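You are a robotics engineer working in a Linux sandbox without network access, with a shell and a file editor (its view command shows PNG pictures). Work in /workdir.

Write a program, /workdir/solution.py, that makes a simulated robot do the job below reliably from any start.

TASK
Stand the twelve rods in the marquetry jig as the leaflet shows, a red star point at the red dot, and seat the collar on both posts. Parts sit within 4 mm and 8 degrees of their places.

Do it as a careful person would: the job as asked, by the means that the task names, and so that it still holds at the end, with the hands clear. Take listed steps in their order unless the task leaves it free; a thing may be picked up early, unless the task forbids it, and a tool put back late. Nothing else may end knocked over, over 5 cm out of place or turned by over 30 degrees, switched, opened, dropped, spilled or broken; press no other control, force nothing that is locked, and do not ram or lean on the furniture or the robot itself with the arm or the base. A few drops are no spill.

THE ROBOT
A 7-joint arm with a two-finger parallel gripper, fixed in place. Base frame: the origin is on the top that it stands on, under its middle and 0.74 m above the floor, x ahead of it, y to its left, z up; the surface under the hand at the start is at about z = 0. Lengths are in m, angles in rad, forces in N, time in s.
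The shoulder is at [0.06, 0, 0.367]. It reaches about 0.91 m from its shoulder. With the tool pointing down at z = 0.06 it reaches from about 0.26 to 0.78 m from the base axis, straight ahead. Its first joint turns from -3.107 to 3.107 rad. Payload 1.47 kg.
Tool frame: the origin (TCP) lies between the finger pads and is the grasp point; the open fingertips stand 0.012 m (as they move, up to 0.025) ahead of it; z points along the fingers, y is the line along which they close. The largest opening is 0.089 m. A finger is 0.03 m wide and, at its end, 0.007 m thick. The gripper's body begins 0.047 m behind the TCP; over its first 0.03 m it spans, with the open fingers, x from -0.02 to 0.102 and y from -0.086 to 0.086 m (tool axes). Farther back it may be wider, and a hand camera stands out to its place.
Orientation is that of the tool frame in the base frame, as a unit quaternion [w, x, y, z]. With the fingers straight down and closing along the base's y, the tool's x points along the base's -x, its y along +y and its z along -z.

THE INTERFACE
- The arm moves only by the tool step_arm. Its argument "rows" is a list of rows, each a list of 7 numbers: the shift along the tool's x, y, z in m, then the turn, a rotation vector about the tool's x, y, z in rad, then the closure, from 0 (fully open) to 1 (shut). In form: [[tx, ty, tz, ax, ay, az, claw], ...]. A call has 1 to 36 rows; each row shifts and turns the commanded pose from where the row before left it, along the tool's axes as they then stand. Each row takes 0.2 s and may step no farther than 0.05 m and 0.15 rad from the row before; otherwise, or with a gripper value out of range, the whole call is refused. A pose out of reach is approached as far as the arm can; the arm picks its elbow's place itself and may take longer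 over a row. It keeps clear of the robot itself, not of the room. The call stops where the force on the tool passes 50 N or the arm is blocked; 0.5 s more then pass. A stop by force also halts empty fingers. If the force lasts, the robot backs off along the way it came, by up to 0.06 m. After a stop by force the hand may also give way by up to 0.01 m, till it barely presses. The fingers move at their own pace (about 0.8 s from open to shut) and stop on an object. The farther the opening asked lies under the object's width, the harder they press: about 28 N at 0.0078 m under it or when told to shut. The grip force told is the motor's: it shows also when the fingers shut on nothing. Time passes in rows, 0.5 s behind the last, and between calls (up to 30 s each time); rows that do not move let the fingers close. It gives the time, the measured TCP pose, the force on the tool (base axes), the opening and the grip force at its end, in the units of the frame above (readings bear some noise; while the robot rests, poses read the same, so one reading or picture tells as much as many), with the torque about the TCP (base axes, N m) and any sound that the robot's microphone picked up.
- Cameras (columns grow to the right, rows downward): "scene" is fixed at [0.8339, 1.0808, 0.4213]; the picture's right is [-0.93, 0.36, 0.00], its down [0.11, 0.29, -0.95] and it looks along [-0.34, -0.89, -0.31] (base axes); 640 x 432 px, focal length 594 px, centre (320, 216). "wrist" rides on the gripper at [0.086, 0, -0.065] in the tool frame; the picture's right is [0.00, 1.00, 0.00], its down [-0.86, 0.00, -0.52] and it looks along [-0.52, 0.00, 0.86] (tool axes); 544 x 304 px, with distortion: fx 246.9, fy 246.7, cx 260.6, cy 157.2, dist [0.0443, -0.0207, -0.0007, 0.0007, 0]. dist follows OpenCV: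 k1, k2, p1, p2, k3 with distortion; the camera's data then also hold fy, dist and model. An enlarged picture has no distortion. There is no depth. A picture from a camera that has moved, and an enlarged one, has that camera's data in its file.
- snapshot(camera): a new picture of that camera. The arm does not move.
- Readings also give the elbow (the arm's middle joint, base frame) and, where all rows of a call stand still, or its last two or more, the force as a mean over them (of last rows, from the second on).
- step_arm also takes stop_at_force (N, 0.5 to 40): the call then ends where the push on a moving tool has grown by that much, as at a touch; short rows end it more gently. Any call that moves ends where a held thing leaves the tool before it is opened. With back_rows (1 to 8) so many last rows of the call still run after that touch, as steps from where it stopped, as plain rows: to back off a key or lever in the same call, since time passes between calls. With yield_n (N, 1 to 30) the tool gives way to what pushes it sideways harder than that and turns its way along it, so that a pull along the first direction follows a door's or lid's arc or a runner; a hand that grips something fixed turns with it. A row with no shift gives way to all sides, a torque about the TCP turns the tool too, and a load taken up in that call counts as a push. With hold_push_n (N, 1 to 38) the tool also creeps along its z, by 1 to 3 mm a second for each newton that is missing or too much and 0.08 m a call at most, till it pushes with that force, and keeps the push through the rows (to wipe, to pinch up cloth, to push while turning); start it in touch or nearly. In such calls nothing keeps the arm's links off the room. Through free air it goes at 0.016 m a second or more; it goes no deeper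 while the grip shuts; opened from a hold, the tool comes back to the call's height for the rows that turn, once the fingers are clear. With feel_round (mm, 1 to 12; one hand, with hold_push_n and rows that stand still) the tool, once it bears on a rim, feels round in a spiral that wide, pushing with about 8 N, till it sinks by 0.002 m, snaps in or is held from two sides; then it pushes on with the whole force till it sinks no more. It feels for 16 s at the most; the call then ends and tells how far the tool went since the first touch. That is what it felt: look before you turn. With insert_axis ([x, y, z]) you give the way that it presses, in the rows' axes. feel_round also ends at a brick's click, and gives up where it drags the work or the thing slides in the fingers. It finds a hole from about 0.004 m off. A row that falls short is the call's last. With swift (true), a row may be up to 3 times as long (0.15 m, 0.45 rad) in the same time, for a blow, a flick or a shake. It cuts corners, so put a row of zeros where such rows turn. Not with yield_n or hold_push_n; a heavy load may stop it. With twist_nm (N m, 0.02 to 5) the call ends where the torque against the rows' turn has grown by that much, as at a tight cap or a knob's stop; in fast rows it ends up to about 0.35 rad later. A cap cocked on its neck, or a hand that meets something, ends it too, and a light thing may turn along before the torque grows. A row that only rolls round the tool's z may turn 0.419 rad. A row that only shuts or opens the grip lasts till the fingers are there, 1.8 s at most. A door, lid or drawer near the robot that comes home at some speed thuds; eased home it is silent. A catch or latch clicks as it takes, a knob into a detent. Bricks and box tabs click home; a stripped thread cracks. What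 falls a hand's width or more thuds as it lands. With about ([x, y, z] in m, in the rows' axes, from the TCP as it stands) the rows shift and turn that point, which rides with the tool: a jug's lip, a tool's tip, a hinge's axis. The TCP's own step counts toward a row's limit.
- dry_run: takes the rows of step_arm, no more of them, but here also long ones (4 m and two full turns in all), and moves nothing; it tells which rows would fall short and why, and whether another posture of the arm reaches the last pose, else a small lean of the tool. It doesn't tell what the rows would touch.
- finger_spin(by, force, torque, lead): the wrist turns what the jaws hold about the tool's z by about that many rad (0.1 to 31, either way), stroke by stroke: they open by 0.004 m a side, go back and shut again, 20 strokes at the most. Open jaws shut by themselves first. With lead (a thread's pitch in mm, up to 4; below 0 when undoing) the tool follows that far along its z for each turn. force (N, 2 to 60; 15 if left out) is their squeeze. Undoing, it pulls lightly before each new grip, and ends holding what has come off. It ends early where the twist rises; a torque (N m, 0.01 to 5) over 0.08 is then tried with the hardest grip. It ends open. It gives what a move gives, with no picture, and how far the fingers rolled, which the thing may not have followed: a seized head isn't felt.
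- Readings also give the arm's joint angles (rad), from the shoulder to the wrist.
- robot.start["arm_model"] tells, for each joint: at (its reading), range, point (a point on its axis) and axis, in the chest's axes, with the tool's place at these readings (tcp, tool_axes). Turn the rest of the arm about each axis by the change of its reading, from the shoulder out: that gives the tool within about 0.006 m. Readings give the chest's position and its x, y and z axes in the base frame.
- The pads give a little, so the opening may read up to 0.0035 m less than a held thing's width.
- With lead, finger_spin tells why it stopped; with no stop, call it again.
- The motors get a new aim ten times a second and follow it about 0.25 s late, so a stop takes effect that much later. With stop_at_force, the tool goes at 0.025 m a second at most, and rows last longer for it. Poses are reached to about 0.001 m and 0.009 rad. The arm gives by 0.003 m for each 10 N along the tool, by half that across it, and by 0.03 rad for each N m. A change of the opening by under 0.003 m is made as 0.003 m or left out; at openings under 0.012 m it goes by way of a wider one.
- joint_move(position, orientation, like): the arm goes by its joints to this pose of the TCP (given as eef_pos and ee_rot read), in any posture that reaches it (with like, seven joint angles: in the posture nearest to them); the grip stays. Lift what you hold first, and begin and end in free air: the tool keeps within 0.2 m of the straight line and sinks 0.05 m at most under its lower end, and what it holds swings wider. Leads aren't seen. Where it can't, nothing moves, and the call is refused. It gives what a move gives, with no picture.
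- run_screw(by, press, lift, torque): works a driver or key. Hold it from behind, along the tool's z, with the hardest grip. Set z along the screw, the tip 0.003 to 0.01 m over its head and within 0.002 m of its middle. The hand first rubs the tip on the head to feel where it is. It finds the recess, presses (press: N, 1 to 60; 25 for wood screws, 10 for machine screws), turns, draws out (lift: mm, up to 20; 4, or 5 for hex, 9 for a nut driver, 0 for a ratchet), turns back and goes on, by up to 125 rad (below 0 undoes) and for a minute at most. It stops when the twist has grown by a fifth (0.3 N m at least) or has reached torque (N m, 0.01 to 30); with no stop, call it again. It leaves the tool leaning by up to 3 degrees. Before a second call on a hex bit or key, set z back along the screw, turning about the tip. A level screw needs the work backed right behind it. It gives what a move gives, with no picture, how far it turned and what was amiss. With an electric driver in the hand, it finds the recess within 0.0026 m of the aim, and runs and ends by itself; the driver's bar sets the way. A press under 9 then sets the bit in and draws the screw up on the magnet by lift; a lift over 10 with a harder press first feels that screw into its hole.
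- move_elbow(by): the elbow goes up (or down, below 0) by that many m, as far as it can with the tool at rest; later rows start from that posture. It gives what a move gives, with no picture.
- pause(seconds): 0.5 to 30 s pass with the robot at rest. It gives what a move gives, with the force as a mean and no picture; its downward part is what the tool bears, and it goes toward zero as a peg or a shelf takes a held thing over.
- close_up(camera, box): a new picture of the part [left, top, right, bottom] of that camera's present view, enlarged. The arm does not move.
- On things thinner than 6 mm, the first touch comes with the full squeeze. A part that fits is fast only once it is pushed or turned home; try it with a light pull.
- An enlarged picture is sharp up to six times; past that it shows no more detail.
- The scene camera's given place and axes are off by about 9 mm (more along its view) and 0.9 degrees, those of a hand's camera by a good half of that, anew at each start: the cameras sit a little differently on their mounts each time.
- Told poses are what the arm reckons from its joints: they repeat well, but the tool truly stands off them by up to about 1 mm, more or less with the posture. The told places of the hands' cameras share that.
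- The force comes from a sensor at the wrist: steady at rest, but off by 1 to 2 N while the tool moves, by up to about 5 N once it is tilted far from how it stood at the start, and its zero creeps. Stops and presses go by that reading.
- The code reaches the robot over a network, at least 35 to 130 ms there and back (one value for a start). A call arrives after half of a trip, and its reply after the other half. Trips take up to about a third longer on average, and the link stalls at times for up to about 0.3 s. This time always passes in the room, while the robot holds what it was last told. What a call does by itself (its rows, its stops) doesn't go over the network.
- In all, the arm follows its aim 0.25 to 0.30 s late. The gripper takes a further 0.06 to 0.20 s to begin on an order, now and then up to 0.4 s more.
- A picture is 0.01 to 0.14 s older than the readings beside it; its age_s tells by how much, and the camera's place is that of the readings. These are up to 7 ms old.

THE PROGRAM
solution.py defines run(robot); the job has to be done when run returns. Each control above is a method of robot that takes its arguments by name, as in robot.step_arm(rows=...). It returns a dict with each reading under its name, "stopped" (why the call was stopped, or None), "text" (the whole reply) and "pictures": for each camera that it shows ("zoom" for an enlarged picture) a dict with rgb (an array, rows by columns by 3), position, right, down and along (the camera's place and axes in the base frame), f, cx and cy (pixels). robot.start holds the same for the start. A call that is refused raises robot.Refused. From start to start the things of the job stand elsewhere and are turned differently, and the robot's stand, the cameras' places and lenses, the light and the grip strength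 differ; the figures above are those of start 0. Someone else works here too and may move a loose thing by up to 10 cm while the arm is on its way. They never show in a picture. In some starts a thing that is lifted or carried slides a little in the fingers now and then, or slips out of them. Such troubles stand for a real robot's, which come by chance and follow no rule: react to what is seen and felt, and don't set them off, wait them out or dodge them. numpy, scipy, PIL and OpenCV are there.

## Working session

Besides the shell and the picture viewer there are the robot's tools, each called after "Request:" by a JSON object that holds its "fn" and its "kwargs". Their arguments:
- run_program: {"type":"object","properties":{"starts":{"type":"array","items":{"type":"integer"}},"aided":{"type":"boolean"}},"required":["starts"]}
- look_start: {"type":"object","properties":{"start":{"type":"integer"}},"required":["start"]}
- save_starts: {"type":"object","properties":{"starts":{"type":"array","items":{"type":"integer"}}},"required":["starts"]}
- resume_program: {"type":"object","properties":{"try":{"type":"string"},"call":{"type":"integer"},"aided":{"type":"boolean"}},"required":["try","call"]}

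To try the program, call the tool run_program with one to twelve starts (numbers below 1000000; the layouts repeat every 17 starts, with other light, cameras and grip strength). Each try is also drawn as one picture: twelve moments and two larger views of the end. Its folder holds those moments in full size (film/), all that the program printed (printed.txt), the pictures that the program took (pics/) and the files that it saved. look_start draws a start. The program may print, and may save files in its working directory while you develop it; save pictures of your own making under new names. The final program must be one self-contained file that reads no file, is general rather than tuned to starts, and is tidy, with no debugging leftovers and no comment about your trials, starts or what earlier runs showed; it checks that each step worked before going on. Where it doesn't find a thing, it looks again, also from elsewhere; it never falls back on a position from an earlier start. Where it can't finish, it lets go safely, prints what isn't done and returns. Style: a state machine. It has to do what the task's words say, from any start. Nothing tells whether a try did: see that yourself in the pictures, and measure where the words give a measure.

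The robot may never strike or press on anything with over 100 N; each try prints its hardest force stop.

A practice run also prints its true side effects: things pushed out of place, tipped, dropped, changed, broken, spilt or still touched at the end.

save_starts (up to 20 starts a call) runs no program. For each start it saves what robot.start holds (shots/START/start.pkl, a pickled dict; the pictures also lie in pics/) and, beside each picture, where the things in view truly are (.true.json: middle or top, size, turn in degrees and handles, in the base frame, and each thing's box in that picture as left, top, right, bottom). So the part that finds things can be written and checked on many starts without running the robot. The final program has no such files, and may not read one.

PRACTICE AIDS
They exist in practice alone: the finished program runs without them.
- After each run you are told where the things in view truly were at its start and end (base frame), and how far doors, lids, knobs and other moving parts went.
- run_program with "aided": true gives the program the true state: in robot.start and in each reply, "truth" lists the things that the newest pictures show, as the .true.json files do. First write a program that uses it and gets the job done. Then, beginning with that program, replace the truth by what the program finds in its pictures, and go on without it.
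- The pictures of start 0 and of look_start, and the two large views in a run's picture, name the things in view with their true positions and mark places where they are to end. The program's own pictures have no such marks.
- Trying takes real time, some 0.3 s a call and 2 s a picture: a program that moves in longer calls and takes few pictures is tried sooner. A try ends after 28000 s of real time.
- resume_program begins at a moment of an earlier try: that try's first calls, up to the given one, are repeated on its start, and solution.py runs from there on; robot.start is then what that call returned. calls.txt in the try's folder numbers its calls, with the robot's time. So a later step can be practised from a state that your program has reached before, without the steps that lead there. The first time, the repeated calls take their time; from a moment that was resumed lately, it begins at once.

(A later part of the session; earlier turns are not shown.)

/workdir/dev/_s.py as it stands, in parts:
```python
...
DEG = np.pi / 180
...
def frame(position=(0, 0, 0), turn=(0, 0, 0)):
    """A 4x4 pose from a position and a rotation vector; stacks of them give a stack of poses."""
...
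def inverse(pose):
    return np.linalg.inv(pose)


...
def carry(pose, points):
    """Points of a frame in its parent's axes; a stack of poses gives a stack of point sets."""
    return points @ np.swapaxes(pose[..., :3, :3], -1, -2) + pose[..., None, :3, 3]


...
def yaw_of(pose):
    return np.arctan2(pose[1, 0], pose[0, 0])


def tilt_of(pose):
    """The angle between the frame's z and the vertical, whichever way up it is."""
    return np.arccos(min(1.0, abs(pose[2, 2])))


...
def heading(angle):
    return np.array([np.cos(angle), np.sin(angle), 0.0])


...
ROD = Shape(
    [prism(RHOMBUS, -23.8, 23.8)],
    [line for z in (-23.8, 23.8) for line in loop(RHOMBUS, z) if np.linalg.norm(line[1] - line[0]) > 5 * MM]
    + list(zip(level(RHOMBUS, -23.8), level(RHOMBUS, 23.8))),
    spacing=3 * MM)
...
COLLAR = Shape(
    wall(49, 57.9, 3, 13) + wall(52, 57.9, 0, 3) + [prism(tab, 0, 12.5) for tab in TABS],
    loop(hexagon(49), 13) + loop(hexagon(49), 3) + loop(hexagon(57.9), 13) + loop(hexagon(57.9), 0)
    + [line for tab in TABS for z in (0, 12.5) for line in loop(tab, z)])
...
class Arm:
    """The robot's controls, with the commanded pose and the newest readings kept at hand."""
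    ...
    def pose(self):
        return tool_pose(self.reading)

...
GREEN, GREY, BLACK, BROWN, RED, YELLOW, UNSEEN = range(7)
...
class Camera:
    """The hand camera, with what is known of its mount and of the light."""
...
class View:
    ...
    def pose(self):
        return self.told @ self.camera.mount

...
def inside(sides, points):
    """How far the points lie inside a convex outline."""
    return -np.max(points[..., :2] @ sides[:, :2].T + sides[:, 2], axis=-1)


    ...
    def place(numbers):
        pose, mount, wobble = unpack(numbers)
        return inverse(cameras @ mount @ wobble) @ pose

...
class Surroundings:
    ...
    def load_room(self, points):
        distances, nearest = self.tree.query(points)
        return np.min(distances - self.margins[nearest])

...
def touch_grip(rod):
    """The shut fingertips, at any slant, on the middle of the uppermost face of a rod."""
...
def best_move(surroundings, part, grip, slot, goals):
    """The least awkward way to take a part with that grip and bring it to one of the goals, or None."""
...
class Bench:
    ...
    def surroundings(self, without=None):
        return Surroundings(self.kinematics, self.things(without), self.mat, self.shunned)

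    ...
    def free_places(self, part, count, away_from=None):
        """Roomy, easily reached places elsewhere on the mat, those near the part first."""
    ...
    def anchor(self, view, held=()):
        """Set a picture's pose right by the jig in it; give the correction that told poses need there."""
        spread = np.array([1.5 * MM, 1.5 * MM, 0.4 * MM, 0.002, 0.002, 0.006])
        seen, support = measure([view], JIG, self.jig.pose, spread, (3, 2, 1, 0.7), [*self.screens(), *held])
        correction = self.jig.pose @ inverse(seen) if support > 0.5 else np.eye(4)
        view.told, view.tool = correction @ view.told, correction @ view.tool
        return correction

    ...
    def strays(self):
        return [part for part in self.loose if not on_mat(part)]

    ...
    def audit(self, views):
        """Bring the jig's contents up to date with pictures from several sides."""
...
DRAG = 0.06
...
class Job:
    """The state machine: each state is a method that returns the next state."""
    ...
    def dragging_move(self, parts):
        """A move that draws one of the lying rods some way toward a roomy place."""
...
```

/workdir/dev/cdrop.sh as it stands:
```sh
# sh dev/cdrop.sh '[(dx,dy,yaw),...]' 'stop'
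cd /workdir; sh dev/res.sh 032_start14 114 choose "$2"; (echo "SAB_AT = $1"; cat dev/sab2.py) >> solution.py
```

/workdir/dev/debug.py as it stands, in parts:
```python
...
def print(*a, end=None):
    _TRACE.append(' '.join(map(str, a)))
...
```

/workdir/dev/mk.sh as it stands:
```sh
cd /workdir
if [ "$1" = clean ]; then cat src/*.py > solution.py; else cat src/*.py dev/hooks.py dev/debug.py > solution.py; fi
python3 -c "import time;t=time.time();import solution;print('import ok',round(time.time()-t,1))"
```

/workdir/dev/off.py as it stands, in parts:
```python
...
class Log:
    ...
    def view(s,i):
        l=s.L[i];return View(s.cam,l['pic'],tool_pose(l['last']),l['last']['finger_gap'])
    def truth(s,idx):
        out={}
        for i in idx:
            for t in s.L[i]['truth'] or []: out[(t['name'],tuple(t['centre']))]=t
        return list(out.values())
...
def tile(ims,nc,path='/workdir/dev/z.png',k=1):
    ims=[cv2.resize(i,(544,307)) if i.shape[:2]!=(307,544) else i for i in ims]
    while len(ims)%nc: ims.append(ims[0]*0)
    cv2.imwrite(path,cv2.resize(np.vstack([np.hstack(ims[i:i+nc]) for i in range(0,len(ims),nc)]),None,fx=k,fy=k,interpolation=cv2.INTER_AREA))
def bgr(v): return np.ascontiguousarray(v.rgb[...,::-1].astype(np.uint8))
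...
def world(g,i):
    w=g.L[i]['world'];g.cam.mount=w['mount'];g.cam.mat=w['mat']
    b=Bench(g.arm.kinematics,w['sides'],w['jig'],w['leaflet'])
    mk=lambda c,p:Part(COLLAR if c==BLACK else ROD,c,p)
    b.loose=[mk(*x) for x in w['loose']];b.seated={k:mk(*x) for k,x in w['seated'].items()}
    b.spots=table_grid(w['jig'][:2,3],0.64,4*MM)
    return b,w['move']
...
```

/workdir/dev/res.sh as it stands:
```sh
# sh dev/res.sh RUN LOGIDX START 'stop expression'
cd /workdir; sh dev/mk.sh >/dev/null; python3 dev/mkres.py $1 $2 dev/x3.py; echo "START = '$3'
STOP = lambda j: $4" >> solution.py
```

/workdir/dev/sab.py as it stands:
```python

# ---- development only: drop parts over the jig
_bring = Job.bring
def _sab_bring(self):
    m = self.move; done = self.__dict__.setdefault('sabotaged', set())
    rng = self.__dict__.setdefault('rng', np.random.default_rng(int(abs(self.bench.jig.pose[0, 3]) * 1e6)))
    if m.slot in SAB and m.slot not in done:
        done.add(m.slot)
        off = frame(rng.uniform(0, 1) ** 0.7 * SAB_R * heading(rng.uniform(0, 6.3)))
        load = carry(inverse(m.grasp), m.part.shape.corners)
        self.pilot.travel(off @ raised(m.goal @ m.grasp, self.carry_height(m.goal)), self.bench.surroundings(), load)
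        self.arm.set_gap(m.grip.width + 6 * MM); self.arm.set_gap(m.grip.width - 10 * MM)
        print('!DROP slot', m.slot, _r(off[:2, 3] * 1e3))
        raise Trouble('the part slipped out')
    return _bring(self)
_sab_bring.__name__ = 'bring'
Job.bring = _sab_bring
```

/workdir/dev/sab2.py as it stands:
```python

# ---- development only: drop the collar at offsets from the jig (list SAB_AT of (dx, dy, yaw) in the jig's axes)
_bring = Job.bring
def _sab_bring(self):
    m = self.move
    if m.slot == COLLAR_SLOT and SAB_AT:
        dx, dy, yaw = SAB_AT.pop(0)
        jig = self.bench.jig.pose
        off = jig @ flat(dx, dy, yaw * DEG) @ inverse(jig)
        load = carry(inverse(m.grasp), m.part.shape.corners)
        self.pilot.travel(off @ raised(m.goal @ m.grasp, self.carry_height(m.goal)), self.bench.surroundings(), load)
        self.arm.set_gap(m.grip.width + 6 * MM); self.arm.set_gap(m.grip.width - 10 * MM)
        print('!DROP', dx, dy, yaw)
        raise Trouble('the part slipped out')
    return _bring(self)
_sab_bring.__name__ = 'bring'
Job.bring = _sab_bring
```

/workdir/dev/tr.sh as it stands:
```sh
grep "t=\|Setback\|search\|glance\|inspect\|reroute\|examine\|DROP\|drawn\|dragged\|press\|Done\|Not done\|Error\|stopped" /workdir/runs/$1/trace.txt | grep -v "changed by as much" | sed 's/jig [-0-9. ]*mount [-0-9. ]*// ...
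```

Request:
{"fn": "resume_program", "kwargs": {"try": "032_start14", "call": 493, "aided": true}}

```text
start 14: the program ran to its end; ended at 1116 s after 309 calls; force stops 0; side effects: none; picture: runs/038_start14/film.png
truly, at the start (base frame, m): red marquetry rod middle [0.455, 0.331, 0.025], turned 104.0 degrees; yellow marquetry rod middle [0.293, -0.037, 0.025], turned -153.0 degrees; red marquetry rod middle [0.697, 0.057, 0.025], turned -50.0 degrees; yellow marquetry rod middle [0.641, 0.272, 0.025], turned 115.0 degrees; red marquetry rod middle [0.537, -0.027, 0.025], turned 37.0 degrees; yellow marquetry rod middle [0.374, -0.072, 0.025], turned -145.0 degrees; brown marquetry rod middle [0.551, 0.383, 0.025], turned -139.0 degrees; brown marquetry rod middle [0.639, 0.103, 0.025], turned -88.0 degrees; brown marquetry rod middle [0.777, 0.274, 0.025], turned 46.0 degrees; brown marquetry rod middle [0.304, 0.158, 0.025], turned -167.0 degrees; brown marquetry rod middle [0.216, -0.073, 0.025], turned -135.0 degrees; brown marquetry rod middle [0.492, -0.072, 0.025], turned -137.0 degrees; clamping collar middle [0.398, -0.193, 0.007], turned -138.0 degrees; leaflet middle [0.703, -0.144, 0.133], turned -137.0 degrees
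truly, at the end (base frame, m): red marquetry rod middle [0.529, 0.138, 0.037], turned 15.0 degrees; yellow marquetry rod middle [0.522, 0.114, 0.037], turned 135.0 degrees; red marquetry rod middle [0.5, 0.107, 0.037], turned 74.0 degrees; yellow marquetry rod middle [0.512, 0.154, 0.037], turned 74.0 degrees; red marquetry rod middle [0.489, 0.149, 0.037], turned 134.0 degrees; yellow marquetry rod middle [0.483, 0.125, 0.037], turned 14.0 degrees; brown marquetry rod middle [0.536, 0.161, 0.037], turned -45.0 degrees; brown marquetry rod middle [0.546, 0.12, 0.037], turned -106.0 degrees; brown marquetry rod middle [0.466, 0.143, 0.037], turned 75.0 degrees; brown marquetry rod middle [0.517, 0.091, 0.037], turned 14.0 degrees; brown marquetry rod middle [0.495, 0.171, 0.037], turned 14.0 degrees; brown marquetry rod middle [0.476, 0.102, 0.037], turned 134.0 degrees; clamping collar middle [0.506, 0.131, 0.045], turned -135.0 degrees; leaflet middle [0.703, -0.144, 0.133], turned -137.0 degrees
Setback: the part slipped out.
!DROP 0.16 -0.1 20
Setback: the part slipped out.
!DROP -0.1 0.01 10
Setback: the part slipped out.
!DROP 0.005 0.03 -15
Setback: the part slipped out.
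Done: twelve rods stand in the jig and the collar is seated.
{'] t=': 12, 'caught': 0, 'search:': 0, 'inspect:': 0, 'examine:': 12, 'press:': 0, 'reroute:': 0, 'drawn': 0} real 363 s, cpu 59 s
```

```bash
cd /workdir && grep -v "confirm [0-9] \|confirm 1[01]\|sight sup 0.[89]\|grasp sup\|confirm 12 sup 0.[0-3]" $(ls -d runs/*_start14 | tail -1)/trace.txt | sed 's/jig [-0-9. ]*mount [-0-9. ]*//' | cut -c1-170
```

```text
[2] t=628 slot 12 collar at 0.402 -0.194 0.000 tilt 0 -> 0.506 0.131 0.038 w 24/38 lean 0/0 effort 0.5
!DROP -0.012 0.004 12
Setback: the part slipped out.
[23] glance: missing [0, 0, 0, 1] seated 12 log 5
[29] examine: missing [0, 0, 0, 0] seated 12 log 8 STRAY 0.480 0.160 0.041 tilt 38 | true-own 0.3 0.6 0.6 yaw -0.4 tilt 38
[29] t=666 slot None collar at 0.480 0.160 0.041 tilt 38 -> 0.346 0.311 0.000 w 24/38 lean 38/0 effort 0.4
   [41|10] set down -0.6
[50] examine: missing [0, 0, 0, 0] seated 12 log 13
[50] t=712 slot 12 collar at 0.346 0.311 0.000 tilt 0 -> 0.506 0.131 0.038 w 24/38 lean 0/0 effort 0.5
!DROP -0.07 0.11 -30
Setback: the part slipped out.
[69] glance: missing [0, 0, 0, 1] seated 12 log 18
[75] examine: missing [0, 0, 0, 0] seated 12 log 21 STRAY 0.377 0.157 0.015 tilt 13 | true-own 0.2 0.7 -0.2 yaw 0.1 tilt 13
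[75] t=746 slot None collar at 0.377 0.157 0.015 tilt 13 -> 0.326 0.291 0.000 w 24/38 lean 13/15 effort 0.4
   [87|23] set down 0.9
[96] examine: missing [0, 0, 0, 0] seated 12 log 26
[96] t=788 slot 12 collar at 0.326 0.291 0.000 tilt 0 -> 0.506 0.131 0.038 w 24/38 lean 0/0 effort 0.5
!DROP 0.0 -0.003 3
Setback: the part slipped out.
[116] glance: missing [0, 0, 0, 1] seated 12 log 31
[122] examine: missing [0, 0, 0, 0] seated 12 log 34 STRAY 0.509 0.132 0.059 tilt 3 | true-own -0.3 -0.5 0.4 yaw -0.4 tilt 3
[122] t=823 slot None collar at 0.509 0.132 0.059 tilt 3 -> 0.346 0.311 0.000 w 24/38 lean 3/0 effort 0.0
   [134|36] set down -0.1
[143] examine: missing [0, 0, 0, 0] seated 12 log 39
[143] t=864 slot 12 collar at 0.346 0.311 0.000 tilt 0 -> 0.506 0.131 0.038 w 24/38 lean 0/0 effort 0.5
!DROP 0.16 -0.1 20
Setback: the part slipped out.
[164] glance: missing [0, 0, 0, 0] seated 12 log 44
[170] examine: missing [0, 0, 0, 0] seated 12 log 47
[170] t=903 slot 12 collar at 0.706 0.167 0.000 tilt 0 -> 0.506 0.131 0.038 w 24/38 lean 0/0 effort 0.5
   [173|48] sight sup 0.63 | true-own -2.9 0.3 0.5 yaw -0.5 tilt 0
!DROP -0.1 0.01 10
Setback: the part slipped out.
[189] glance: missing [0, 0, 0, 1] seated 12 log 52
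[195] examine: missing [0, 0, 0, 0] seated 12 log 55 STRAY 0.415 0.080 0.032 tilt 29 | true-own -0.5 -0.4 0.4 yaw 0.0 tilt 29
[195] t=936 slot None collar at 0.415 0.080 0.032 tilt 29 -> 0.446 0.411 0.000 w 24/38 lean 26/30 effort 1.0
   [208|57] set down -0.6
[218] examine: missing [0, 0, 0, 0] seated 12 log 60
[218] t=979 slot 12 collar at 0.446 0.411 0.000 tilt 0 -> 0.506 0.131 0.038 w 24/38 lean 0/0 effort 0.5
!DROP 0.005 0.03 -15
Setback: the part slipped out.
[238] glance: missing [0, 0, 0, 1] seated 12 log 65
[244] examine: missing [0, 0, 0, 0] seated 11 log 68 STRAY 0.472 0.179 0.038 tilt 39 | true-own -0.1 0.5 0.4 yaw -0.4 tilt 39
[244] t=1016 slot None collar at 0.472 0.179 0.038 tilt 39 -> 0.346 0.311 0.000 w 24/38 lean 39/0 effort 0.5
   [259|70] set down -0.0
[268] examine: missing [0, 0, 0, 0] seated 12 log 73
[268] t=1070 slot 12 collar at 0.346 0.311 0.000 tilt 0 -> 0.506 0.131 0.038 w 24/38 lean 0/0 effort 0.5
   [281|77] slid gain 0.034 far 1.7 score 0.64 shift 0.1 -0.0 0.4 turn -0.0 0.8 -0.0 | true-own 0.9 0.6 -0.6 yaw 0.1 tilt 0
   [284|79] slid gain 0.005 far 1.1 score 0.71 shift 0.1 0.0 0.3 turn 0.0 0.5 0.0 | true-own 0.9 0.3 -0.4 yaw -0.0 tilt 0
   [298|79] inserted 0 0.1 [0.  0.3 0.9]
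   [308|83] confirm 12 sup 0.81 share 1.00 off 0.3 -0.5 0.0 yaw 0.0 | true-own -0.1 0.2 0.5 yaw -0.1 tilt 0
[308] examine: missing [0, 0, 0, 0] seated 13 log 83
Done: twelve rods stand in the jig and the collar is seated.
```

```bash
cd /workdir && ls runs | tail -5 && grep -n "seek_stray\|ever_filled\|def detours\|CLEAR_OF_POLE" src/*.py
sh dev/mk.sh && (echo "SAB, SAB_R = (2,5,7,9,11), 0.07"; cat dev/sab.py) >> solution.py
```

```text
034_start14
035_start14
036_start14
037_start14
038_start14
src/60_planner.py:141:    def detours(self, start, goal, longest):
src/70_bench.py:29:        self.ever_filled, self.spots = set(), None
src/70_bench.py:130:    def seek_stray(self, views, place):
src/70_bench.py:174:        self.ever_filled |= set(self.seated)
src/70_bench.py:176:        self.seated = {slot: part for slot in self.ever_filled if (part := self.confirm(views, slot))}
src/70_bench.py:184:            if not self.seek_stray(views, self.jig.pose[:2, 3]):
src/80_job.py:5:CLEAR_OF_POLE = 85 * DEG
src/80_job.py:74:        above = self.kinematics.spot(self.kinematics.radius(start), min(self.kinematics.azimuth(start), CLEAR_OF_POLE), 0.52)
src/80_job.py:129:                                            min(self.kinematics.azimuth(position), CLEAR_OF_POLE), position[2])
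src/80_job.py:157:        self.bench.seek_stray(views, place)
import ok 1.3
```

Request:
{"fn": "run_program", "kwargs": {"starts": [21,32,19], "aided": true}}

```text
start 21: the program ran to its end; ended at 870 s after 548 calls; force stops 0; side effects: none; picture: runs/039_start21/film.png
truly, at the start (base frame, m): red marquetry rod middle [0.326, 0.327, 0.025], turned 124.0 degrees; yellow marquetry rod middle [0.241, -0.054, 0.025], turned 137.0 degrees; red marquetry rod middle [0.648, 0.281, 0.025], turned -129.0 degrees; yellow marquetry rod middle [0.567, 0.516, 0.025], turned 36.0 degrees; red marquetry rod middle [0.479, 0.033, 0.025], turned -124.0 degrees; yellow marquetry rod middle [0.24, -0.184, 0.025], turned -160.0 degrees; brown marquetry rod middle [0.501, 0.424, 0.025], turned -40.0 degrees; brown marquetry rod middle [0.626, 0.182, 0.025], turned 15.0 degrees; brown marquetry rod middle [0.673, 0.393, 0.025], turned 87.0 degrees; brown marquetry rod middle [0.272, 0.107, 0.025], turned -140.0 degrees; brown marquetry rod middle [0.175, -0.081, 0.025], turned -80.0 degrees; brown marquetry rod middle [0.315, -0.1, 0.025], turned -155.0 degrees; clamping collar middle [0.367, -0.197, 0.007], turned -136.0 degrees
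truly, at the end (base frame, m): red marquetry rod middle [0.356, 0.391, 0.025], turned 30.0 degrees; yellow marquetry rod middle [0.414, -0.309, 0.025], turned -150.0 degrees; red marquetry rod middle [0.648, 0.281, 0.025], turned -129.0 degrees; yellow marquetry rod middle [0.567, 0.516, 0.025], turned 36.0 degrees; red marquetry rod middle [0.235, -0.35, 0.025], turned 30.0 degrees; yellow marquetry rod middle [0.24, -0.184, 0.025], turned -160.0 degrees; brown marquetry rod middle [0.476, 0.12, 0.037], turned -105.0 degrees; brown marquetry rod middle [0.465, 0.161, 0.037], turned -45.0 degrees; brown marquetry rod middle [0.226, 0.301, 0.012], turned -27.0 degrees; brown marquetry rod middle [0.406, 0.101, 0.037], turned -45.0 degrees; brown marquetry rod middle [0.424, 0.171, 0.037], turned 15.0 degrees; brown marquetry rod middle [0.447, 0.09, 0.037], turned -165.0 degrees; clamping collar middle [0.367, -0.197, 0.007], turned -136.0 degrees; leaflet middle [0.709, -0.046, 0.133], turned -132.0 degrees
Setback: the fingers met something.
Setback: the fingers met something.
Setback: no brown rod is in sight and within reach.
Setback: no brown rod is in sight and within reach.
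Setback: no brown rod is in sight and within reach.
!DROP slot 5 3.0 25.7
Setback: the part slipped out.
Not done: brown rod (step 6), red rod (step 7), red rod (step 8), red rod (step 9), yellow
{'] t=': 20, 'caught': 0, 'search:': 0, 'inspect:': 0, 'examine:': 9, 'press:': 0, 'reroute:': 0, 'drawn': 0} real 563 s, cpu 96 s

start 32: the program ran to its end; ended at 1353 s after 997 calls; force stops 0; side effects: none; picture: runs/039_start32/film.png
truly, at the start (base frame, m): red marquetry rod middle [0.265, -0.352, 0.025], turned 34.0 degrees; yellow marquetry rod middle [0.596, -0.407, 0.025], turned 157.0 degrees; red marquetry rod middle [0.159, -0.153, 0.025], turned -123.0 degrees; yellow marquetry rod middle [0.141, -0.349, 0.025], turned 151.0 degrees; red marquetry rod middle [0.547, -0.046, 0.025], turned -3.0 degrees; yellow marquetry rod middle [0.84, -0.236, 0.025], turned -6.0 degrees; brown marquetry rod middle [0.301, -0.41, 0.025], turned 4.0 degrees; brown marquetry rod middle [0.345, -0.221, 0.025], turned -155.0 degrees; brown marquetry rod middle [0.201, 0.001, 0.025], turned -113.0 degrees; brown marquetry rod middle [0.611, -0.333, 0.025], turned -113.0 degrees; brown marquetry rod middle [0.765, -0.221, 0.025], turned 16.0 degrees; brown marquetry rod middle [0.653, -0.177, 0.025], turned -14.0 degrees; clamping collar middle [0.779, -0.012, 0.007], turned 19.0 degrees
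truly, at the end (base frame, m): red marquetry rod middle [0.52, -0.172, 0.037], turned -150.0 degrees; yellow marquetry rod middle [0.52, -0.196, 0.037], turned 150.0 degrees; red marquetry rod middle [0.478, -0.172, 0.037], turned -29.0 degrees; yellow marquetry rod middle [0.479, -0.197, 0.037], turned 30.0 degrees; red marquetry rod middle [0.5, -0.21, 0.037], turned -90.0 degrees; yellow marquetry rod middle [0.499, -0.16, 0.037], turned -90.0 degrees; brown marquetry rod middle [0.458, -0.185, 0.037], turned -90.0 degrees; brown marquetry rod middle [0.52, -0.148, 0.037], turned -30.0 degrees; brown marquetry rod middle [0.521, -0.221, 0.037], turned -150.0 degrees; brown marquetry rod middle [0.541, -0.185, 0.037], turned -90.0 degrees; brown marquetry rod middle [0.478, -0.221, 0.037], turned -30.0 degrees; brown marquetry rod middle [0.479, -0.148, 0.037], turned -150.0 degrees; clamping collar middle [0.499, -0.185, 0.045], turned -180.0 degrees; leaflet middle [0.415, 0.156, 0.133], turned 1.0 degrees
Setback: the fingertips did not land on the rod.
Setback: the fingers met something.
!DROP slot 9 3.2 65.7
Setback: the part slipped out.
!DROP slot 11 -6.5 -37.2
Setback: the part slipped out.
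Setback: no brown rod is in sight and within reach.
Done: twelve rods stand in the jig and the collar is seated.
{'] t=': 30, 'caught': 1, 'search:': 3, 'inspect:': 3, 'examine:': 14, 'press:': 0, 'reroute:': 0, 'drawn': 1} real 896 s, cpu 131 s

start 19: the program ran to its end; ended at 1338 s after 894 calls; force stops 0; side effects: none; picture: runs/039_start19/film.png
truly, at the start (base frame, m): red marquetry rod middle [0.594, -0.286, 0.025], turned 75.0 degrees; yellow marquetry rod middle [0.177, -0.172, 0.025], turned -162.0 degrees; red marquetry rod middle [0.679, -0.33, 0.025], turned -70.0 degrees; yellow marquetry rod middle [0.881, -0.172, 0.025], turned 136.0 degrees; red marquetry rod middle [0.254, -0.296, 0.025], turned -74.0 degrees; yellow marquetry rod middle [0.093, -0.225, 0.025], turned 151.0 degrees; brown marquetry rod middle [0.672, -0.249, 0.025], turned -24.0 degrees; brown marquetry rod middle [0.474, -0.394, 0.025], turned 12.0 degrees; brown marquetry rod middle [0.756, -0.345, 0.025], turned -11.0 degrees; brown marquetry rod middle [0.314, -0.108, 0.025], turned -43.0 degrees; brown marquetry rod middle [0.222, -0.103, 0.025], turned -144.0 degrees; brown marquetry rod middle [0.184, -0.322, 0.025], turned -172.0 degrees; clamping collar middle [0.152, -0.457, 0.007], turned 153.0 degrees; leaflet middle [0.519, -0.542, 0.133], turned 180.0 degrees
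truly, at the end (base frame, m): red marquetry rod middle [0.449, -0.24, 0.037], turned 90.0 degrees; yellow marquetry rod middle [0.47, -0.253, 0.037], turned -150.0 degrees; red marquetry rod middle [0.428, -0.278, 0.037], turned 30.0 degrees; yellow marquetry rod middle [0.45, -0.291, 0.037], turned -90.0 degrees; red marquetry rod middle [0.472, -0.278, 0.037], turned 150.0 degrees; yellow marquetry rod middle [0.428, -0.252, 0.037], turned 151.0 degrees; brown marquetry rod middle [0.408, -0.265, 0.037], turned -89.0 degrees; brown marquetry rod middle [0.471, -0.302, 0.037], turned 30.0 degrees; brown marquetry rod middle [0.428, -0.229, 0.037], turned 30.0 degrees; brown marquetry rod middle [0.429, -0.302, 0.037], turned -30.0 degrees; brown marquetry rod middle [0.471, -0.229, 0.037], turned -30.0 degrees; brown marquetry rod middle [0.492, -0.265, 0.037], turned -90.0 degrees; clamping collar middle [0.449, -0.266, 0.045], turned 0.0 degrees; leaflet middle [0.519, -0.542, 0.133], turned 180.0 degrees
Setback: the part slipped out.
!DROP slot 9 50.2 1.8
Setback: the part slipped out.
!DROP slot 11 -20.0 -12.3
Setback: the part slipped out.
Setback: the part slipped out.
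Setback: the part slipped out.
Done: twelve rods stand in the jig and the collar is seated.
{'] t=': 34, 'caught': 3, 'search:': 0, 'inspect:': 0, 'examine:': 10, 'press:': 0, 'reroute:': 1, 'drawn': 2} real 865 s, cpu 93 s
```

```bash
cd /workdir && sh dev/tr.sh 039_start21 190 | tail -62
```

```text
[32] t=38 slot 0 brown rod at 0.626 0.182 0.025 tilt 0 -> 0.475 0.120 0.037 w 24/40 lean 0/0 effort 0.0
[66] t=83 slot 1 brown rod at 0.316 -0.101 0.025 tilt 0 -> 0.446 0.090 0.037 w 24/40 lean 0/0 effort 0.2
[99] t=122 slot 2 brown rod at 0.500 0.424 0.025 tilt 0 -> 0.405 0.101 0.037 w 24/40 lean 0/0 effort 0.4
!DROP slot 2 -19.7 45.7
Setback: the part slipped out.
[119] glance: missing [1, 0, 0, 0] seated 2 log 34
[125] examine: missing [0, 0, 0, 0] seated 2 log 37 STRAY 0.356 0.104 0.024 tilt 89 | true-own -0.6 0.1 0.1 yaw -0.5 tilt 90
[125] t=160 slot None brown rod at 0.272 0.107 0.025 tilt 0 -> 0.435 0.391 0.025 w 24/40 lean 15/15 effort 0.2
[140] t=193 slot None brown rod at 0.356 0.104 0.024 tilt 89 -> 0.535 0.311 0.025 w 24/31 lean 52/45 effort 5.5
Setback: the fingers met something.
[153] glance: missing [0, 0, 0, 0] seated 2 log 43 STRAY 0.355 0.104 0.023 tilt 89 | true-own -0.4 0.5 0.7 yaw 0.5 tilt 90
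[159] examine: missing [0, 0, 0, 0] seated 2 log 46 STRAY 0.356 0.104 0.024 tilt 89 | true-own -0.7 0.2 0.3 yaw -0.2 tilt 90
[159] t=229 slot None brown rod at 0.356 0.104 0.024 tilt 89 -> 0.535 0.311 0.025 w 24/31 lean 52/45 effort 7.6
Setback: the fingers met something.
[171] glance: missing [0, 0, 0, 0] seated 2 log 50 STRAY 0.355 0.104 0.023 tilt 89 | true-own -0.4 0.3 0.5 yaw 0.8 tilt 90
[177] examine: missing [0, 0, 0, 0] seated 2 log 53 STRAY 0.356 0.104 0.024 tilt 90 | true-own -0.7 0.2 0.4 yaw -0.2 tilt 90
[177] t=261 slot None brown rod at 0.446 0.090 0.037 tilt 0 -> 0.535 0.331 0.025 w 24/40 lean 0/0 effort 0.1
[198] examine: missing [0, 0, 0, 0] seated 1 log 58 STRAY 0.356 0.104 0.024 tilt 90 | true-own -0.6 0.4 0.4 yaw -0.1 tilt 90
[198] t=309 slot None brown rod at 0.475 0.120 0.037 tilt 0 -> 0.355 -0.369 0.025 w 24/40 lean 0/0 effort -0.0
[226] examine: missing [0, 0, 0, 0] seated 0 log 63 STRAY 0.356 0.104 0.024 tilt 90 | true-own -0.6 0.4 0.4 yaw -0.1 tilt 90
[226] t=367 slot None red rod at 0.479 0.034 0.025 tilt 0 -> 0.235 -0.349 0.025 w 24/40 lean 15/15 effort 0.1
[244] t=408 slot None yellow rod at 0.240 -0.054 0.025 tilt 0 -> 0.415 -0.309 0.025 w 24/40 lean 15/15 effort 0.1
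[259] t=438 slot None red rod at 0.325 0.328 0.025 tilt 0 -> 0.355 0.391 0.025 w 24/40 lean 0/0 effort 0.0
Setback: no brown rod is in sight and within reach.
[282] glance: missing [1, 0, 0, 0] seated 0 log 71
[288] examine: missing [0, 0, 0, 0] seated 0 log 74 STRAY 0.356 0.104 0.024 tilt 90 | true-own -0.7 0.3 0.3 yaw -0.1 tilt 90
Setback: no brown rod is in sight and within reach.
[293] glance: missing [1, 0, 0, 0] seated 0 log 76
[299] examine: missing [0, 0, 0, 0] seated 0 log 79 STRAY 0.356 0.104 0.024 tilt 90 | true-own -0.6 0.3 0.3 yaw -0.0 tilt 90
Setback: no brown rod is in sight and within reach.
[304] glance: missing [1, 0, 0, 0] seated 0 log 81
[310] examine: missing [0, 0, 0, 0] seated 0 log 84 STRAY 0.356 0.104 0.024 tilt 90 | true-own -0.6 0.4 0.4 yaw -0.2 tilt 90
[310] t=529 slot None brown rod at 0.356 0.104 0.024 tilt 90 -> 0.395 0.311 0.025 w 24/31 lean 52/45 effort 9.7
[331] examine: missing [0, 0, 0, 0] seated 0 log 89
[331] t=571 slot 0 brown rod at 0.395 0.311 0.025 tilt 0 -> 0.475 0.120 0.037 w 24/40 lean 0/0 effort 0.0
[364] t=609 slot 1 brown rod at 0.535 0.331 0.025 tilt 0 -> 0.446 0.090 0.037 w 24/40 lean 0/0 effort 0.2
[397] t=648 slot 2 brown rod at 0.434 0.391 0.025 tilt 0 -> 0.405 0.101 0.037 w 24/40 lean 0/0 effort 0.4
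[431] t=694 slot 3 brown rod at 0.355 -0.369 0.025 tilt 0 -> 0.464 0.161 0.037 w 24/40 lean 0/0 effort 0.3
[469] t=741 slot None brown rod at 0.175 -0.081 0.025 tilt 0 -> 0.315 0.271 0.025 w 46/62 lean 30/30 effort 1.2
[486] t=772 slot 4 brown rod at 0.315 0.271 0.025 tilt 0 -> 0.424 0.171 0.037 w 24/40 lean 0/0 effort 0.1
[518] t=810 slot None brown rod at 0.672 0.393 0.025 tilt 0 -> 0.495 0.351 0.025 w 24/40 lean 15/15 effort 0.1
[534] t=841 slot 5 brown rod at 0.495 0.351 0.025 tilt 0 -> 0.394 0.142 0.037 w 24/40 lean 0/0 effort 1.9
!DROP slot 5 3.0 25.7
Setback: the part slipped out.
Not done: brown rod (step 6), red rod (step 7), red rod (step 8), red rod (step 9), yellow rod (step 10), yellow rod (step 11), yellow rod (step 12), collar (step 13).
```

```bash
cd /workdir && sh dev/tr.sh 039_start32 190 | sed -n '/DROP slot 7/,$p' | head -50
```

```text
!DROP slot 7 -23.1 -2.3
Setback: the part slipped out.
[405] glance: missing [0, 1, 0, 0] seated 7 log 96
[411] examine: missing [2, 0, 0, 0] seated 6 log 99
[441] search: missing [2, 0, 0, 0] seated 6 log 114
[447] inspect: missing [2, 0, 0, 0] seated 6 log 117
Setback: the fingertips did not land on the rod.
[458] glance: missing [2, 0, 0, 0] seated 6 log 120
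[464] examine: missing [0, 0, 0, 0] seated 7 log 123 STRAY 0.496 -0.157 0.032 tilt 79 | true-own -4.6 -9.7 37.9 yaw -11.2 tilt 57
[464] t=611 slot None brown rod at 0.479 -0.148 0.037 tilt 0 -> 0.280 -0.365 0.025 w 24/40 lean 15/15 effort 2.5
Setback: the fingers met something.
[476] glance: missing [0, 0, 0, 0] seated 6 log 127 STRAY 0.496 -0.157 0.032 tilt 79 | true-own -4.6 -9.7 37.9 yaw -11.2 tilt 57 STRAY 0.479 -0.149 0.037 tilt 1 | true-own 0.5 -0.3 0.2 yaw -
[482] examine: missing [0, 1, 0, 0] seated 7 log 130
[523] search: missing [0, 1, 0, 0] seated 7 log 150
[529] inspect: missing [0, 0, 0, 0] seated 7 log 153 STRAY 0.500 -0.161 0.038 tilt 0 | true-own -9.0 -6.5 32.5 yaw -30.1 tilt 57
[529] t=704 slot None brown rod at 0.521 -0.148 0.037 tilt 0 -> 0.360 -0.425 0.025 w 46/62 lean 45/45 effort 4.0
[551] examine: missing [0, 0, 0, 0] seated 6 log 158 STRAY 0.499 -0.161 0.037 tilt 1 | true-own -7.8 -6.3 32.9 yaw -28.9 tilt 57
[551] t=744 slot None red rod at 0.499 -0.161 0.037 tilt 1 -> 0.480 -0.365 0.025 w 24/40 lean 16/15 effort 3.0
[572] examine: missing [0, 0, 0, 0] seated 6 log 163
[572] t=782 slot 1 brown rod at 0.360 -0.425 0.025 tilt 0 -> 0.521 -0.148 0.037 w 24/40 lean 0/0 effort 1.9
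[607] t=822 slot 7 red rod at 0.480 -0.365 0.025 tilt 0 -> 0.521 -0.172 0.037 w 24/40 lean 0/0 effort 3.9
[637] t=854 slot None red rod at 0.158 -0.152 0.025 tilt 0 -> 0.280 -0.305 0.025 w 24/40 lean 15/15 effort 1.7
[653] t=882 slot 8 red rod at 0.280 -0.305 0.025 tilt 0 -> 0.479 -0.173 0.037 w 24/40 lean 0/0 effort 3.9
   [690|187] drawn 8 [-1.8 -2.2] [0.7 0.3 2.6]
[693] t=927 slot 9 yellow rod at 0.597 -0.406 0.025 tilt 0 -> 0.479 -0.197 0.037 w 24/40 lean 0/0 effort 3.9
!DROP slot 9 3.2 65.7
Setback: the part slipped out.
[712] glance: missing [0, 0, 0, 0] seated 9 log 193
[718] examine: missing [0, 0, 0, 0] seated 9 log 196
[718] t=960 slot 9 yellow rod at 0.140 -0.349 0.025 tilt 0 -> 0.479 -0.197 0.037 w 24/40 lean 0/0 effort 3.9
[750] t=1000 slot None yellow rod at 0.434 -0.054 0.012 tilt 90 -> 0.300 -0.285 0.025 w 24/31 lean 36/70 effort 3.1
[768] t=1031 slot 10 yellow rod at 0.300 -0.285 0.025 tilt 0 -> 0.521 -0.197 0.037 w 24/40 lean 0/0 effort 3.9
[798] t=1063 slot None yellow rod at 0.841 -0.234 0.025 tilt 0 -> 0.500 -0.365 0.025 w 24/40 lean 30/30 effort 0.5
[815] t=1093 slot 11 yellow rod at 0.500 -0.365 0.025 tilt 0 -> 0.500 -0.160 0.037 w 24/40 lean 0/0 effort 3.9
!DROP slot 11 -6.5 -37.2
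Setback: the part slipped out.
[834] glance: missing [0, 0, 1, 0] seated 11 log 219
[840] examine: missing [3, 3, 1, 0] seated 5 log 222
[881] search: missing [3, 3, 1, 0] seated 5 log 242
[887] inspect: missing [3, 3, 1, 0] seated 5 log 245
Setback: no brown rod is in sight and within reach.
[892] glance: missing [3, 3, 1, 0] seated 5 log 247
[898] examine: missing [0, 0, 0, 0] seated 11 log 250 STRAY 0.494 -0.199 0.087 tilt 0 | true-own -0.1 -0.0 -0.0 yaw -0.2 tilt 0
[898] t=1202 slot None yellow rod at 0.494 -0.199 0.087 tilt 0 -> 0.480 -0.365 0.025 w 24/40 lean 0/0 effort 0.0
[919] examine: missing [0, 0, 0, 0] seated 11 log 255
[919] t=1262 slot 11 yellow rod at 0.480 -0.365 0.025 tilt 0 -> 0.500 -0.160 0.037 w 24/40 lean 0/0 effort 3.9
[956] examine: missing [0, 0, 0, 0] seated 12 log 265
[956] t=1305 slot 12 collar at 0.778 -0.012 0.000 tilt 0 -> 0.500 -0.185 0.038 w 24/38 lean 0/0 effort 0.5
[996] examine: missing [0, 0, 0, 0] seated 13 log 275
Done: twelve rods stand in the jig and the collar is seated.
```

```bash
cd /workdir/dev && python3 - <<'E'
from off import *
ims=[]
for r,idx in (('039_start21',(35,36,37)),('039_start32',(97,98,99)),('039_start32',(220,221,222))):
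    g=Log(r)
    for i in idx:
        world(g,i);v=g.view(i);ims.append(bgr(v))
tile(ims,3)
E
```

```text
(no output)
```

View /workdir/dev/z.png

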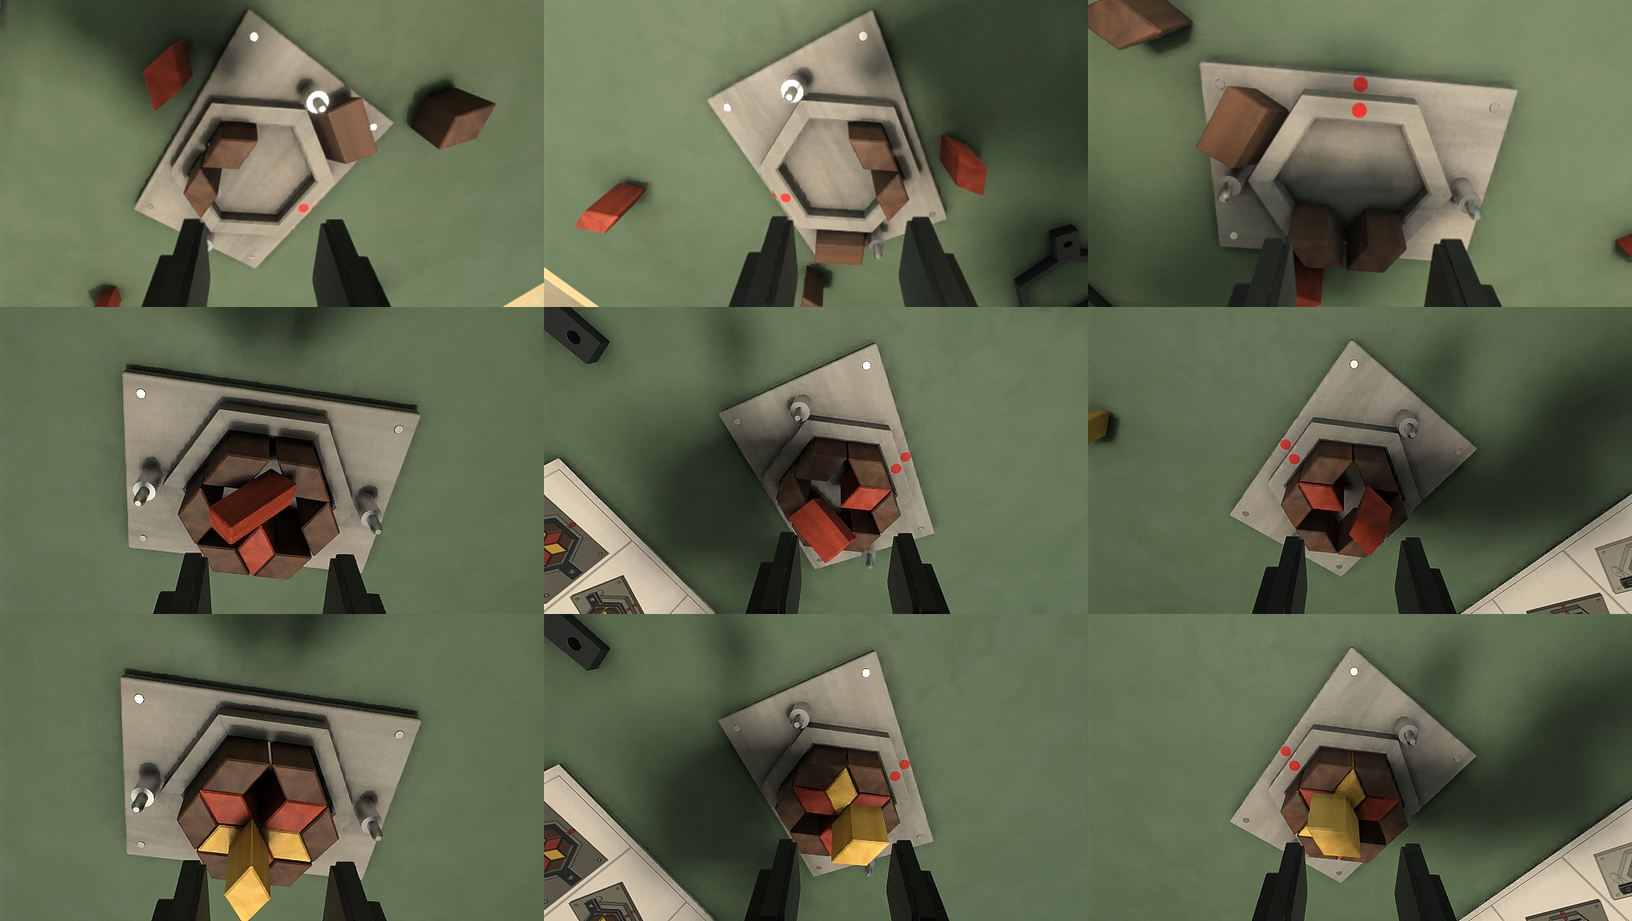

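```bash
cd /workdir/dev && cat > t7.py <<'E'
from off import *
g=Log('039_start21')
for i in (38,54,64,75):
    b,m=world(g,i);b.spots[inside(b.mat,b.spots)<0.015]=np.nan
    if not b.strays(): print(i,'none');continue
    rod=b.strays()[0];j=Job.__new__(Job);j.bench=b;j.kinematics=b.kinematics
    S=b.surroundings(rod);skin=carry(rod.pose,ROD.skin);place=b.free_places(rod,1)[0]
    print(i,'rod in jig',(inverse(b.jig.pose)@rod.pose)[:3,3],'place',carry(inverse(b.jig.pose),place[None]),'room',S.load_room(skin))
    if i==38:
      for a in range(0,360,20):
        way=DRAG*heading(a*DEG)
        rooms=np.array([S.load_room(skin+s*way) for s in np.arange(1,7)/6])*1e3
        mv=best_move(S,rod,touch_grip(rod),None,frame(way)[None]@rod.pose) if rooms[-1]>4 else None
        print(a,round(a-yaw_of(b.jig.pose)/DEG),rooms,'%.3f'%(way@(rod.pose[:3,3]-place)),mv and mv.effort)
    mv=j.dragging_move([rod]);print('drag',mv and mv.effort)
E
python3 t7.py; grep -B3 "fingers met" ../runs/039_start21/trace.txt | cut -c1-150
```

```text
38 rod in jig [-0.075  0.037  0.024] place [[0.17  0.169 0.   ]] room 0.0006207129179394151
0 -45 [0.671 0.217 0.733 0.367 0.589 0.383] -0.005 None
20 -25 [0.638 0.714 0.433 0.608 0.67  0.595] -0.010 None
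40 -5 [0.926 0.197 0.172 0.258 0.382 0.324] -0.014 None
60 15 [0.712 0.789 0.265 0.844 0.194 0.237] -0.016 None
80 35 [0.263 0.475 0.868 0.661 0.445 0.685] -0.017 None
100 55 [0.822 0.757 0.441 0.891 0.38  0.921] -0.015 None
120 75 [0.759 0.805 0.86  0.879 0.659 0.776] -0.012 None
140 95 [0.809 0.842 0.741 0.707 0.687 1.071] -0.007 None
160 115 [0.779 0.687 0.783 0.935 0.765 0.564] -0.001 None
180 135 [0.6   0.88  0.813 1.007 0.665 0.55 ] 0.005 None
200 155 [0.803 0.707 0.846 1.128 1.344 0.676] 0.010 None
220 175 [0.72  0.8   0.936 1.13  1.567 3.164] 0.014 None
240 195 [0.741 0.838 0.959 1.141 1.508 2.814] 0.016 None
260 215 [0.36  0.355 0.559 0.957 1.423 1.657] 0.017 None
280 235 [0.283 0.267 0.174 0.482 0.459 0.588] 0.015 None
300 255 [0.296 0.428 0.052 0.342 0.352 0.473] 0.012 None
320 275 [0.488 0.157 0.408 0.273 0.434 0.597] 0.007 None
340 295 [0.548 0.434 0.343 0.763 0.58  0.307] 0.001 None
drag None
54 rod in jig [-0.075  0.037  0.024] place [[0.198 0.056 0.   ]] room 0.0006733030004277947
drag None
64 rod in jig [-0.075  0.037  0.024] place [[0.028 0.141 0.   ]] room 0.0007095029856590145
drag None
75 none
   [144|40] sight sup 0.90 | true-own -0.6 -0.0 0.4 yaw -0.3 tilt 90
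   [146|41] sight sup 0.87 | true-own -0.4 0.5 0.7 yaw 0.5 tilt 90
   [147] step_arm stopped: stopped in row 9: the force on the tool changed by as much a F [-0.4, 0.2, 0.4]
Setback: the fingers met something.
--
   [162|47] sight sup 0.90 | true-own -0.6 0.1 0.5 yaw -0.3 tilt 90
   [164|48] sight sup 0.86 | true-own -0.4 0.3 0.5 yaw 0.8 tilt 90
   [165] step_arm stopped: stopped in row 9: the force on the tool changed by as much a F [0.0, 0.5, 0.4]
Setback: the fingers met something.
```

```bash
cd /workdir/dev && cat > mkcases.py <<'E'
"""collect all examine triples (world before, pictures, truth) into cases/*.pkl"""
from off import *
import os
os.makedirs('cases',exist_ok=True)
for run in sys.argv[1:]:
    g=Log(run);L=g.L;filled=set()
    for i,l in enumerate(L):
        if l.get('world'): filled|=set(l['world']['seated'])
        if i>=2 and all('look_from_three_sides/examine' in L[k]['tag'] for k in (i-2,i-1,i)) and not (i>=3 and 'three_sides/examine' in L[i-3]['tag']) and l.get('truth'):
            pickle.dump([L[0]]+[dict(L[k],filled=set(filled)) for k in (i-2,i-1,i)],open(f'cases/{run}_{i}.pkl','wb'))
E
cat > ta.py <<'E'
"""audit test over cases"""
from off import *
import _s,os
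def load(f):
    g=Log.__new__(Log);g.L=pickle.load(open(f,'rb'));st=dict(g.L[0]['start']);st['pictures']={'wrist':g.L[0]['wrist']}
    g.robot=types.SimpleNamespace(start=st);g.arm=Arm(g.robot);g.cam=Camera(g.arm)
    b,m=world(g,1);b.ever_filled=g.L[1]['filled'];V=[g.view(i) for i in (1,2,3)]
    for v in V: b.anchor(v)
    return g,b,V
NAMES={BROWN:'brown',RED:'red',YELLOW:'yellow',BLACK:'collar'}
def judge(g,b):
    T=[t for t in g.truth((1,2,3)) if any(n in t['name'] for n in NAMES.values()) and np.hypot(*(np.array(t['centre'][:2])-b.jig.pose[:2,3]))<0.17 and t['foot_top_z'][0]>-1]
    own=[(p,'seat%d'%k) for k,p in b.seated.items()]+[(p,'stray') for p in b.strays()]
    c=lambda p:carry(p.pose,np.array([[0,0,0.0065*(p.shape is COLLAR)]]))[0]
    bad=[]
    for p,w in own:
        if not any(NAMES[p.colour] in t['name'] and np.linalg.norm(c(p)-t['centre'])<(0.004 if w=='stray' else 0.008) for t in T): bad.append(f'phantom {w} {NAMES[p.colour]} {c(p)} {tilt_of(p.pose)/DEG:.0f}')
    for t in T:
        flat_=(t['centre'][2] in (0.025,) and t['tilt'] in (0,180)) or (t['centre'][2]<=0.012)
        if not flat_ and not any(NAMES[p.colour] in t['name'] and np.linalg.norm(c(p)-t['centre'])<0.008 for p,w in own): bad.append(f"missed {t['name'][:6]} {t['centre']} {t['tilt']}")
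    return bad
if __name__=='__main__':
    ok=n=0
    for f in sorted(sum((glob.glob(f'cases/{p}.pkl') for p in sys.argv[1:]),[])):
        g,b,V=load(f);t=time.time();b.audit(V);bad=judge(g,b);n+=1;ok+=not bad
        if bad: print(os.path.basename(f),len(b.seated),len(b.strays()),'%.0fs'%(time.time()-t),bad[:4],len(bad),flush=True)
    print(ok,'of',n)
E
python3 mkcases.py 039_start21 039_start32 039_start19 029_start0 028_start0 030_start8 030_start7 032_start16 038_start14 027_start2; ls cases | wc -l; du -sh cases; (python3 ta.py '039*' > a1.txt &  python3 ta.py '02*' '030*' '032*' '038*' > a2.txt; wait); cat a1.txt a2.txt
```

```text
60
146M	cases
039_start32_222.pkl 5 0 4s ['missed red ma [0.52, -0.172, 0.037] 0', 'missed red ma [0.478, -0.172, 0.037] 0', 'missed red ma [0.5, -0.21, 0.037] 0', 'missed yellow [0.494, -0.199, 0.087] 0'] 7
039_start32_99.pkl 6 0 2s ['phantom seat8 red [ 0.478 -0.174  0.043] 0', 'missed red ma [0.491, -0.167, 0.07] 57', 'missed brown  [0.522, -0.15, 0.037] 1', 'missed brown  [0.479, -0.149, 0.037] 0'] 4
23 of 25
028_start0_106.pkl 3 0 1s ['missed brown  [0.49, 0.154, 0.024] 90'] 1
028_start0_52.pkl 3 1 1s ['phantom stray brown [0.492 0.154 0.029] 89'] 1
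030_start8_23.pkl 0 0 0s ['missed brown  [0.441, -0.076, 0.018] 105'] 1
030_start8_42.pkl 1 0 0s ['missed brown  [0.441, -0.076, 0.018] 105'] 1
030_start8_68.pkl 3 0 0s ['missed brown  [0.441, -0.076, 0.018] 105'] 1
038_start14_68.pkl 11 1 6s ['missed brown  [0.466, 0.143, 0.037] 0'] 1
29 of 35
```

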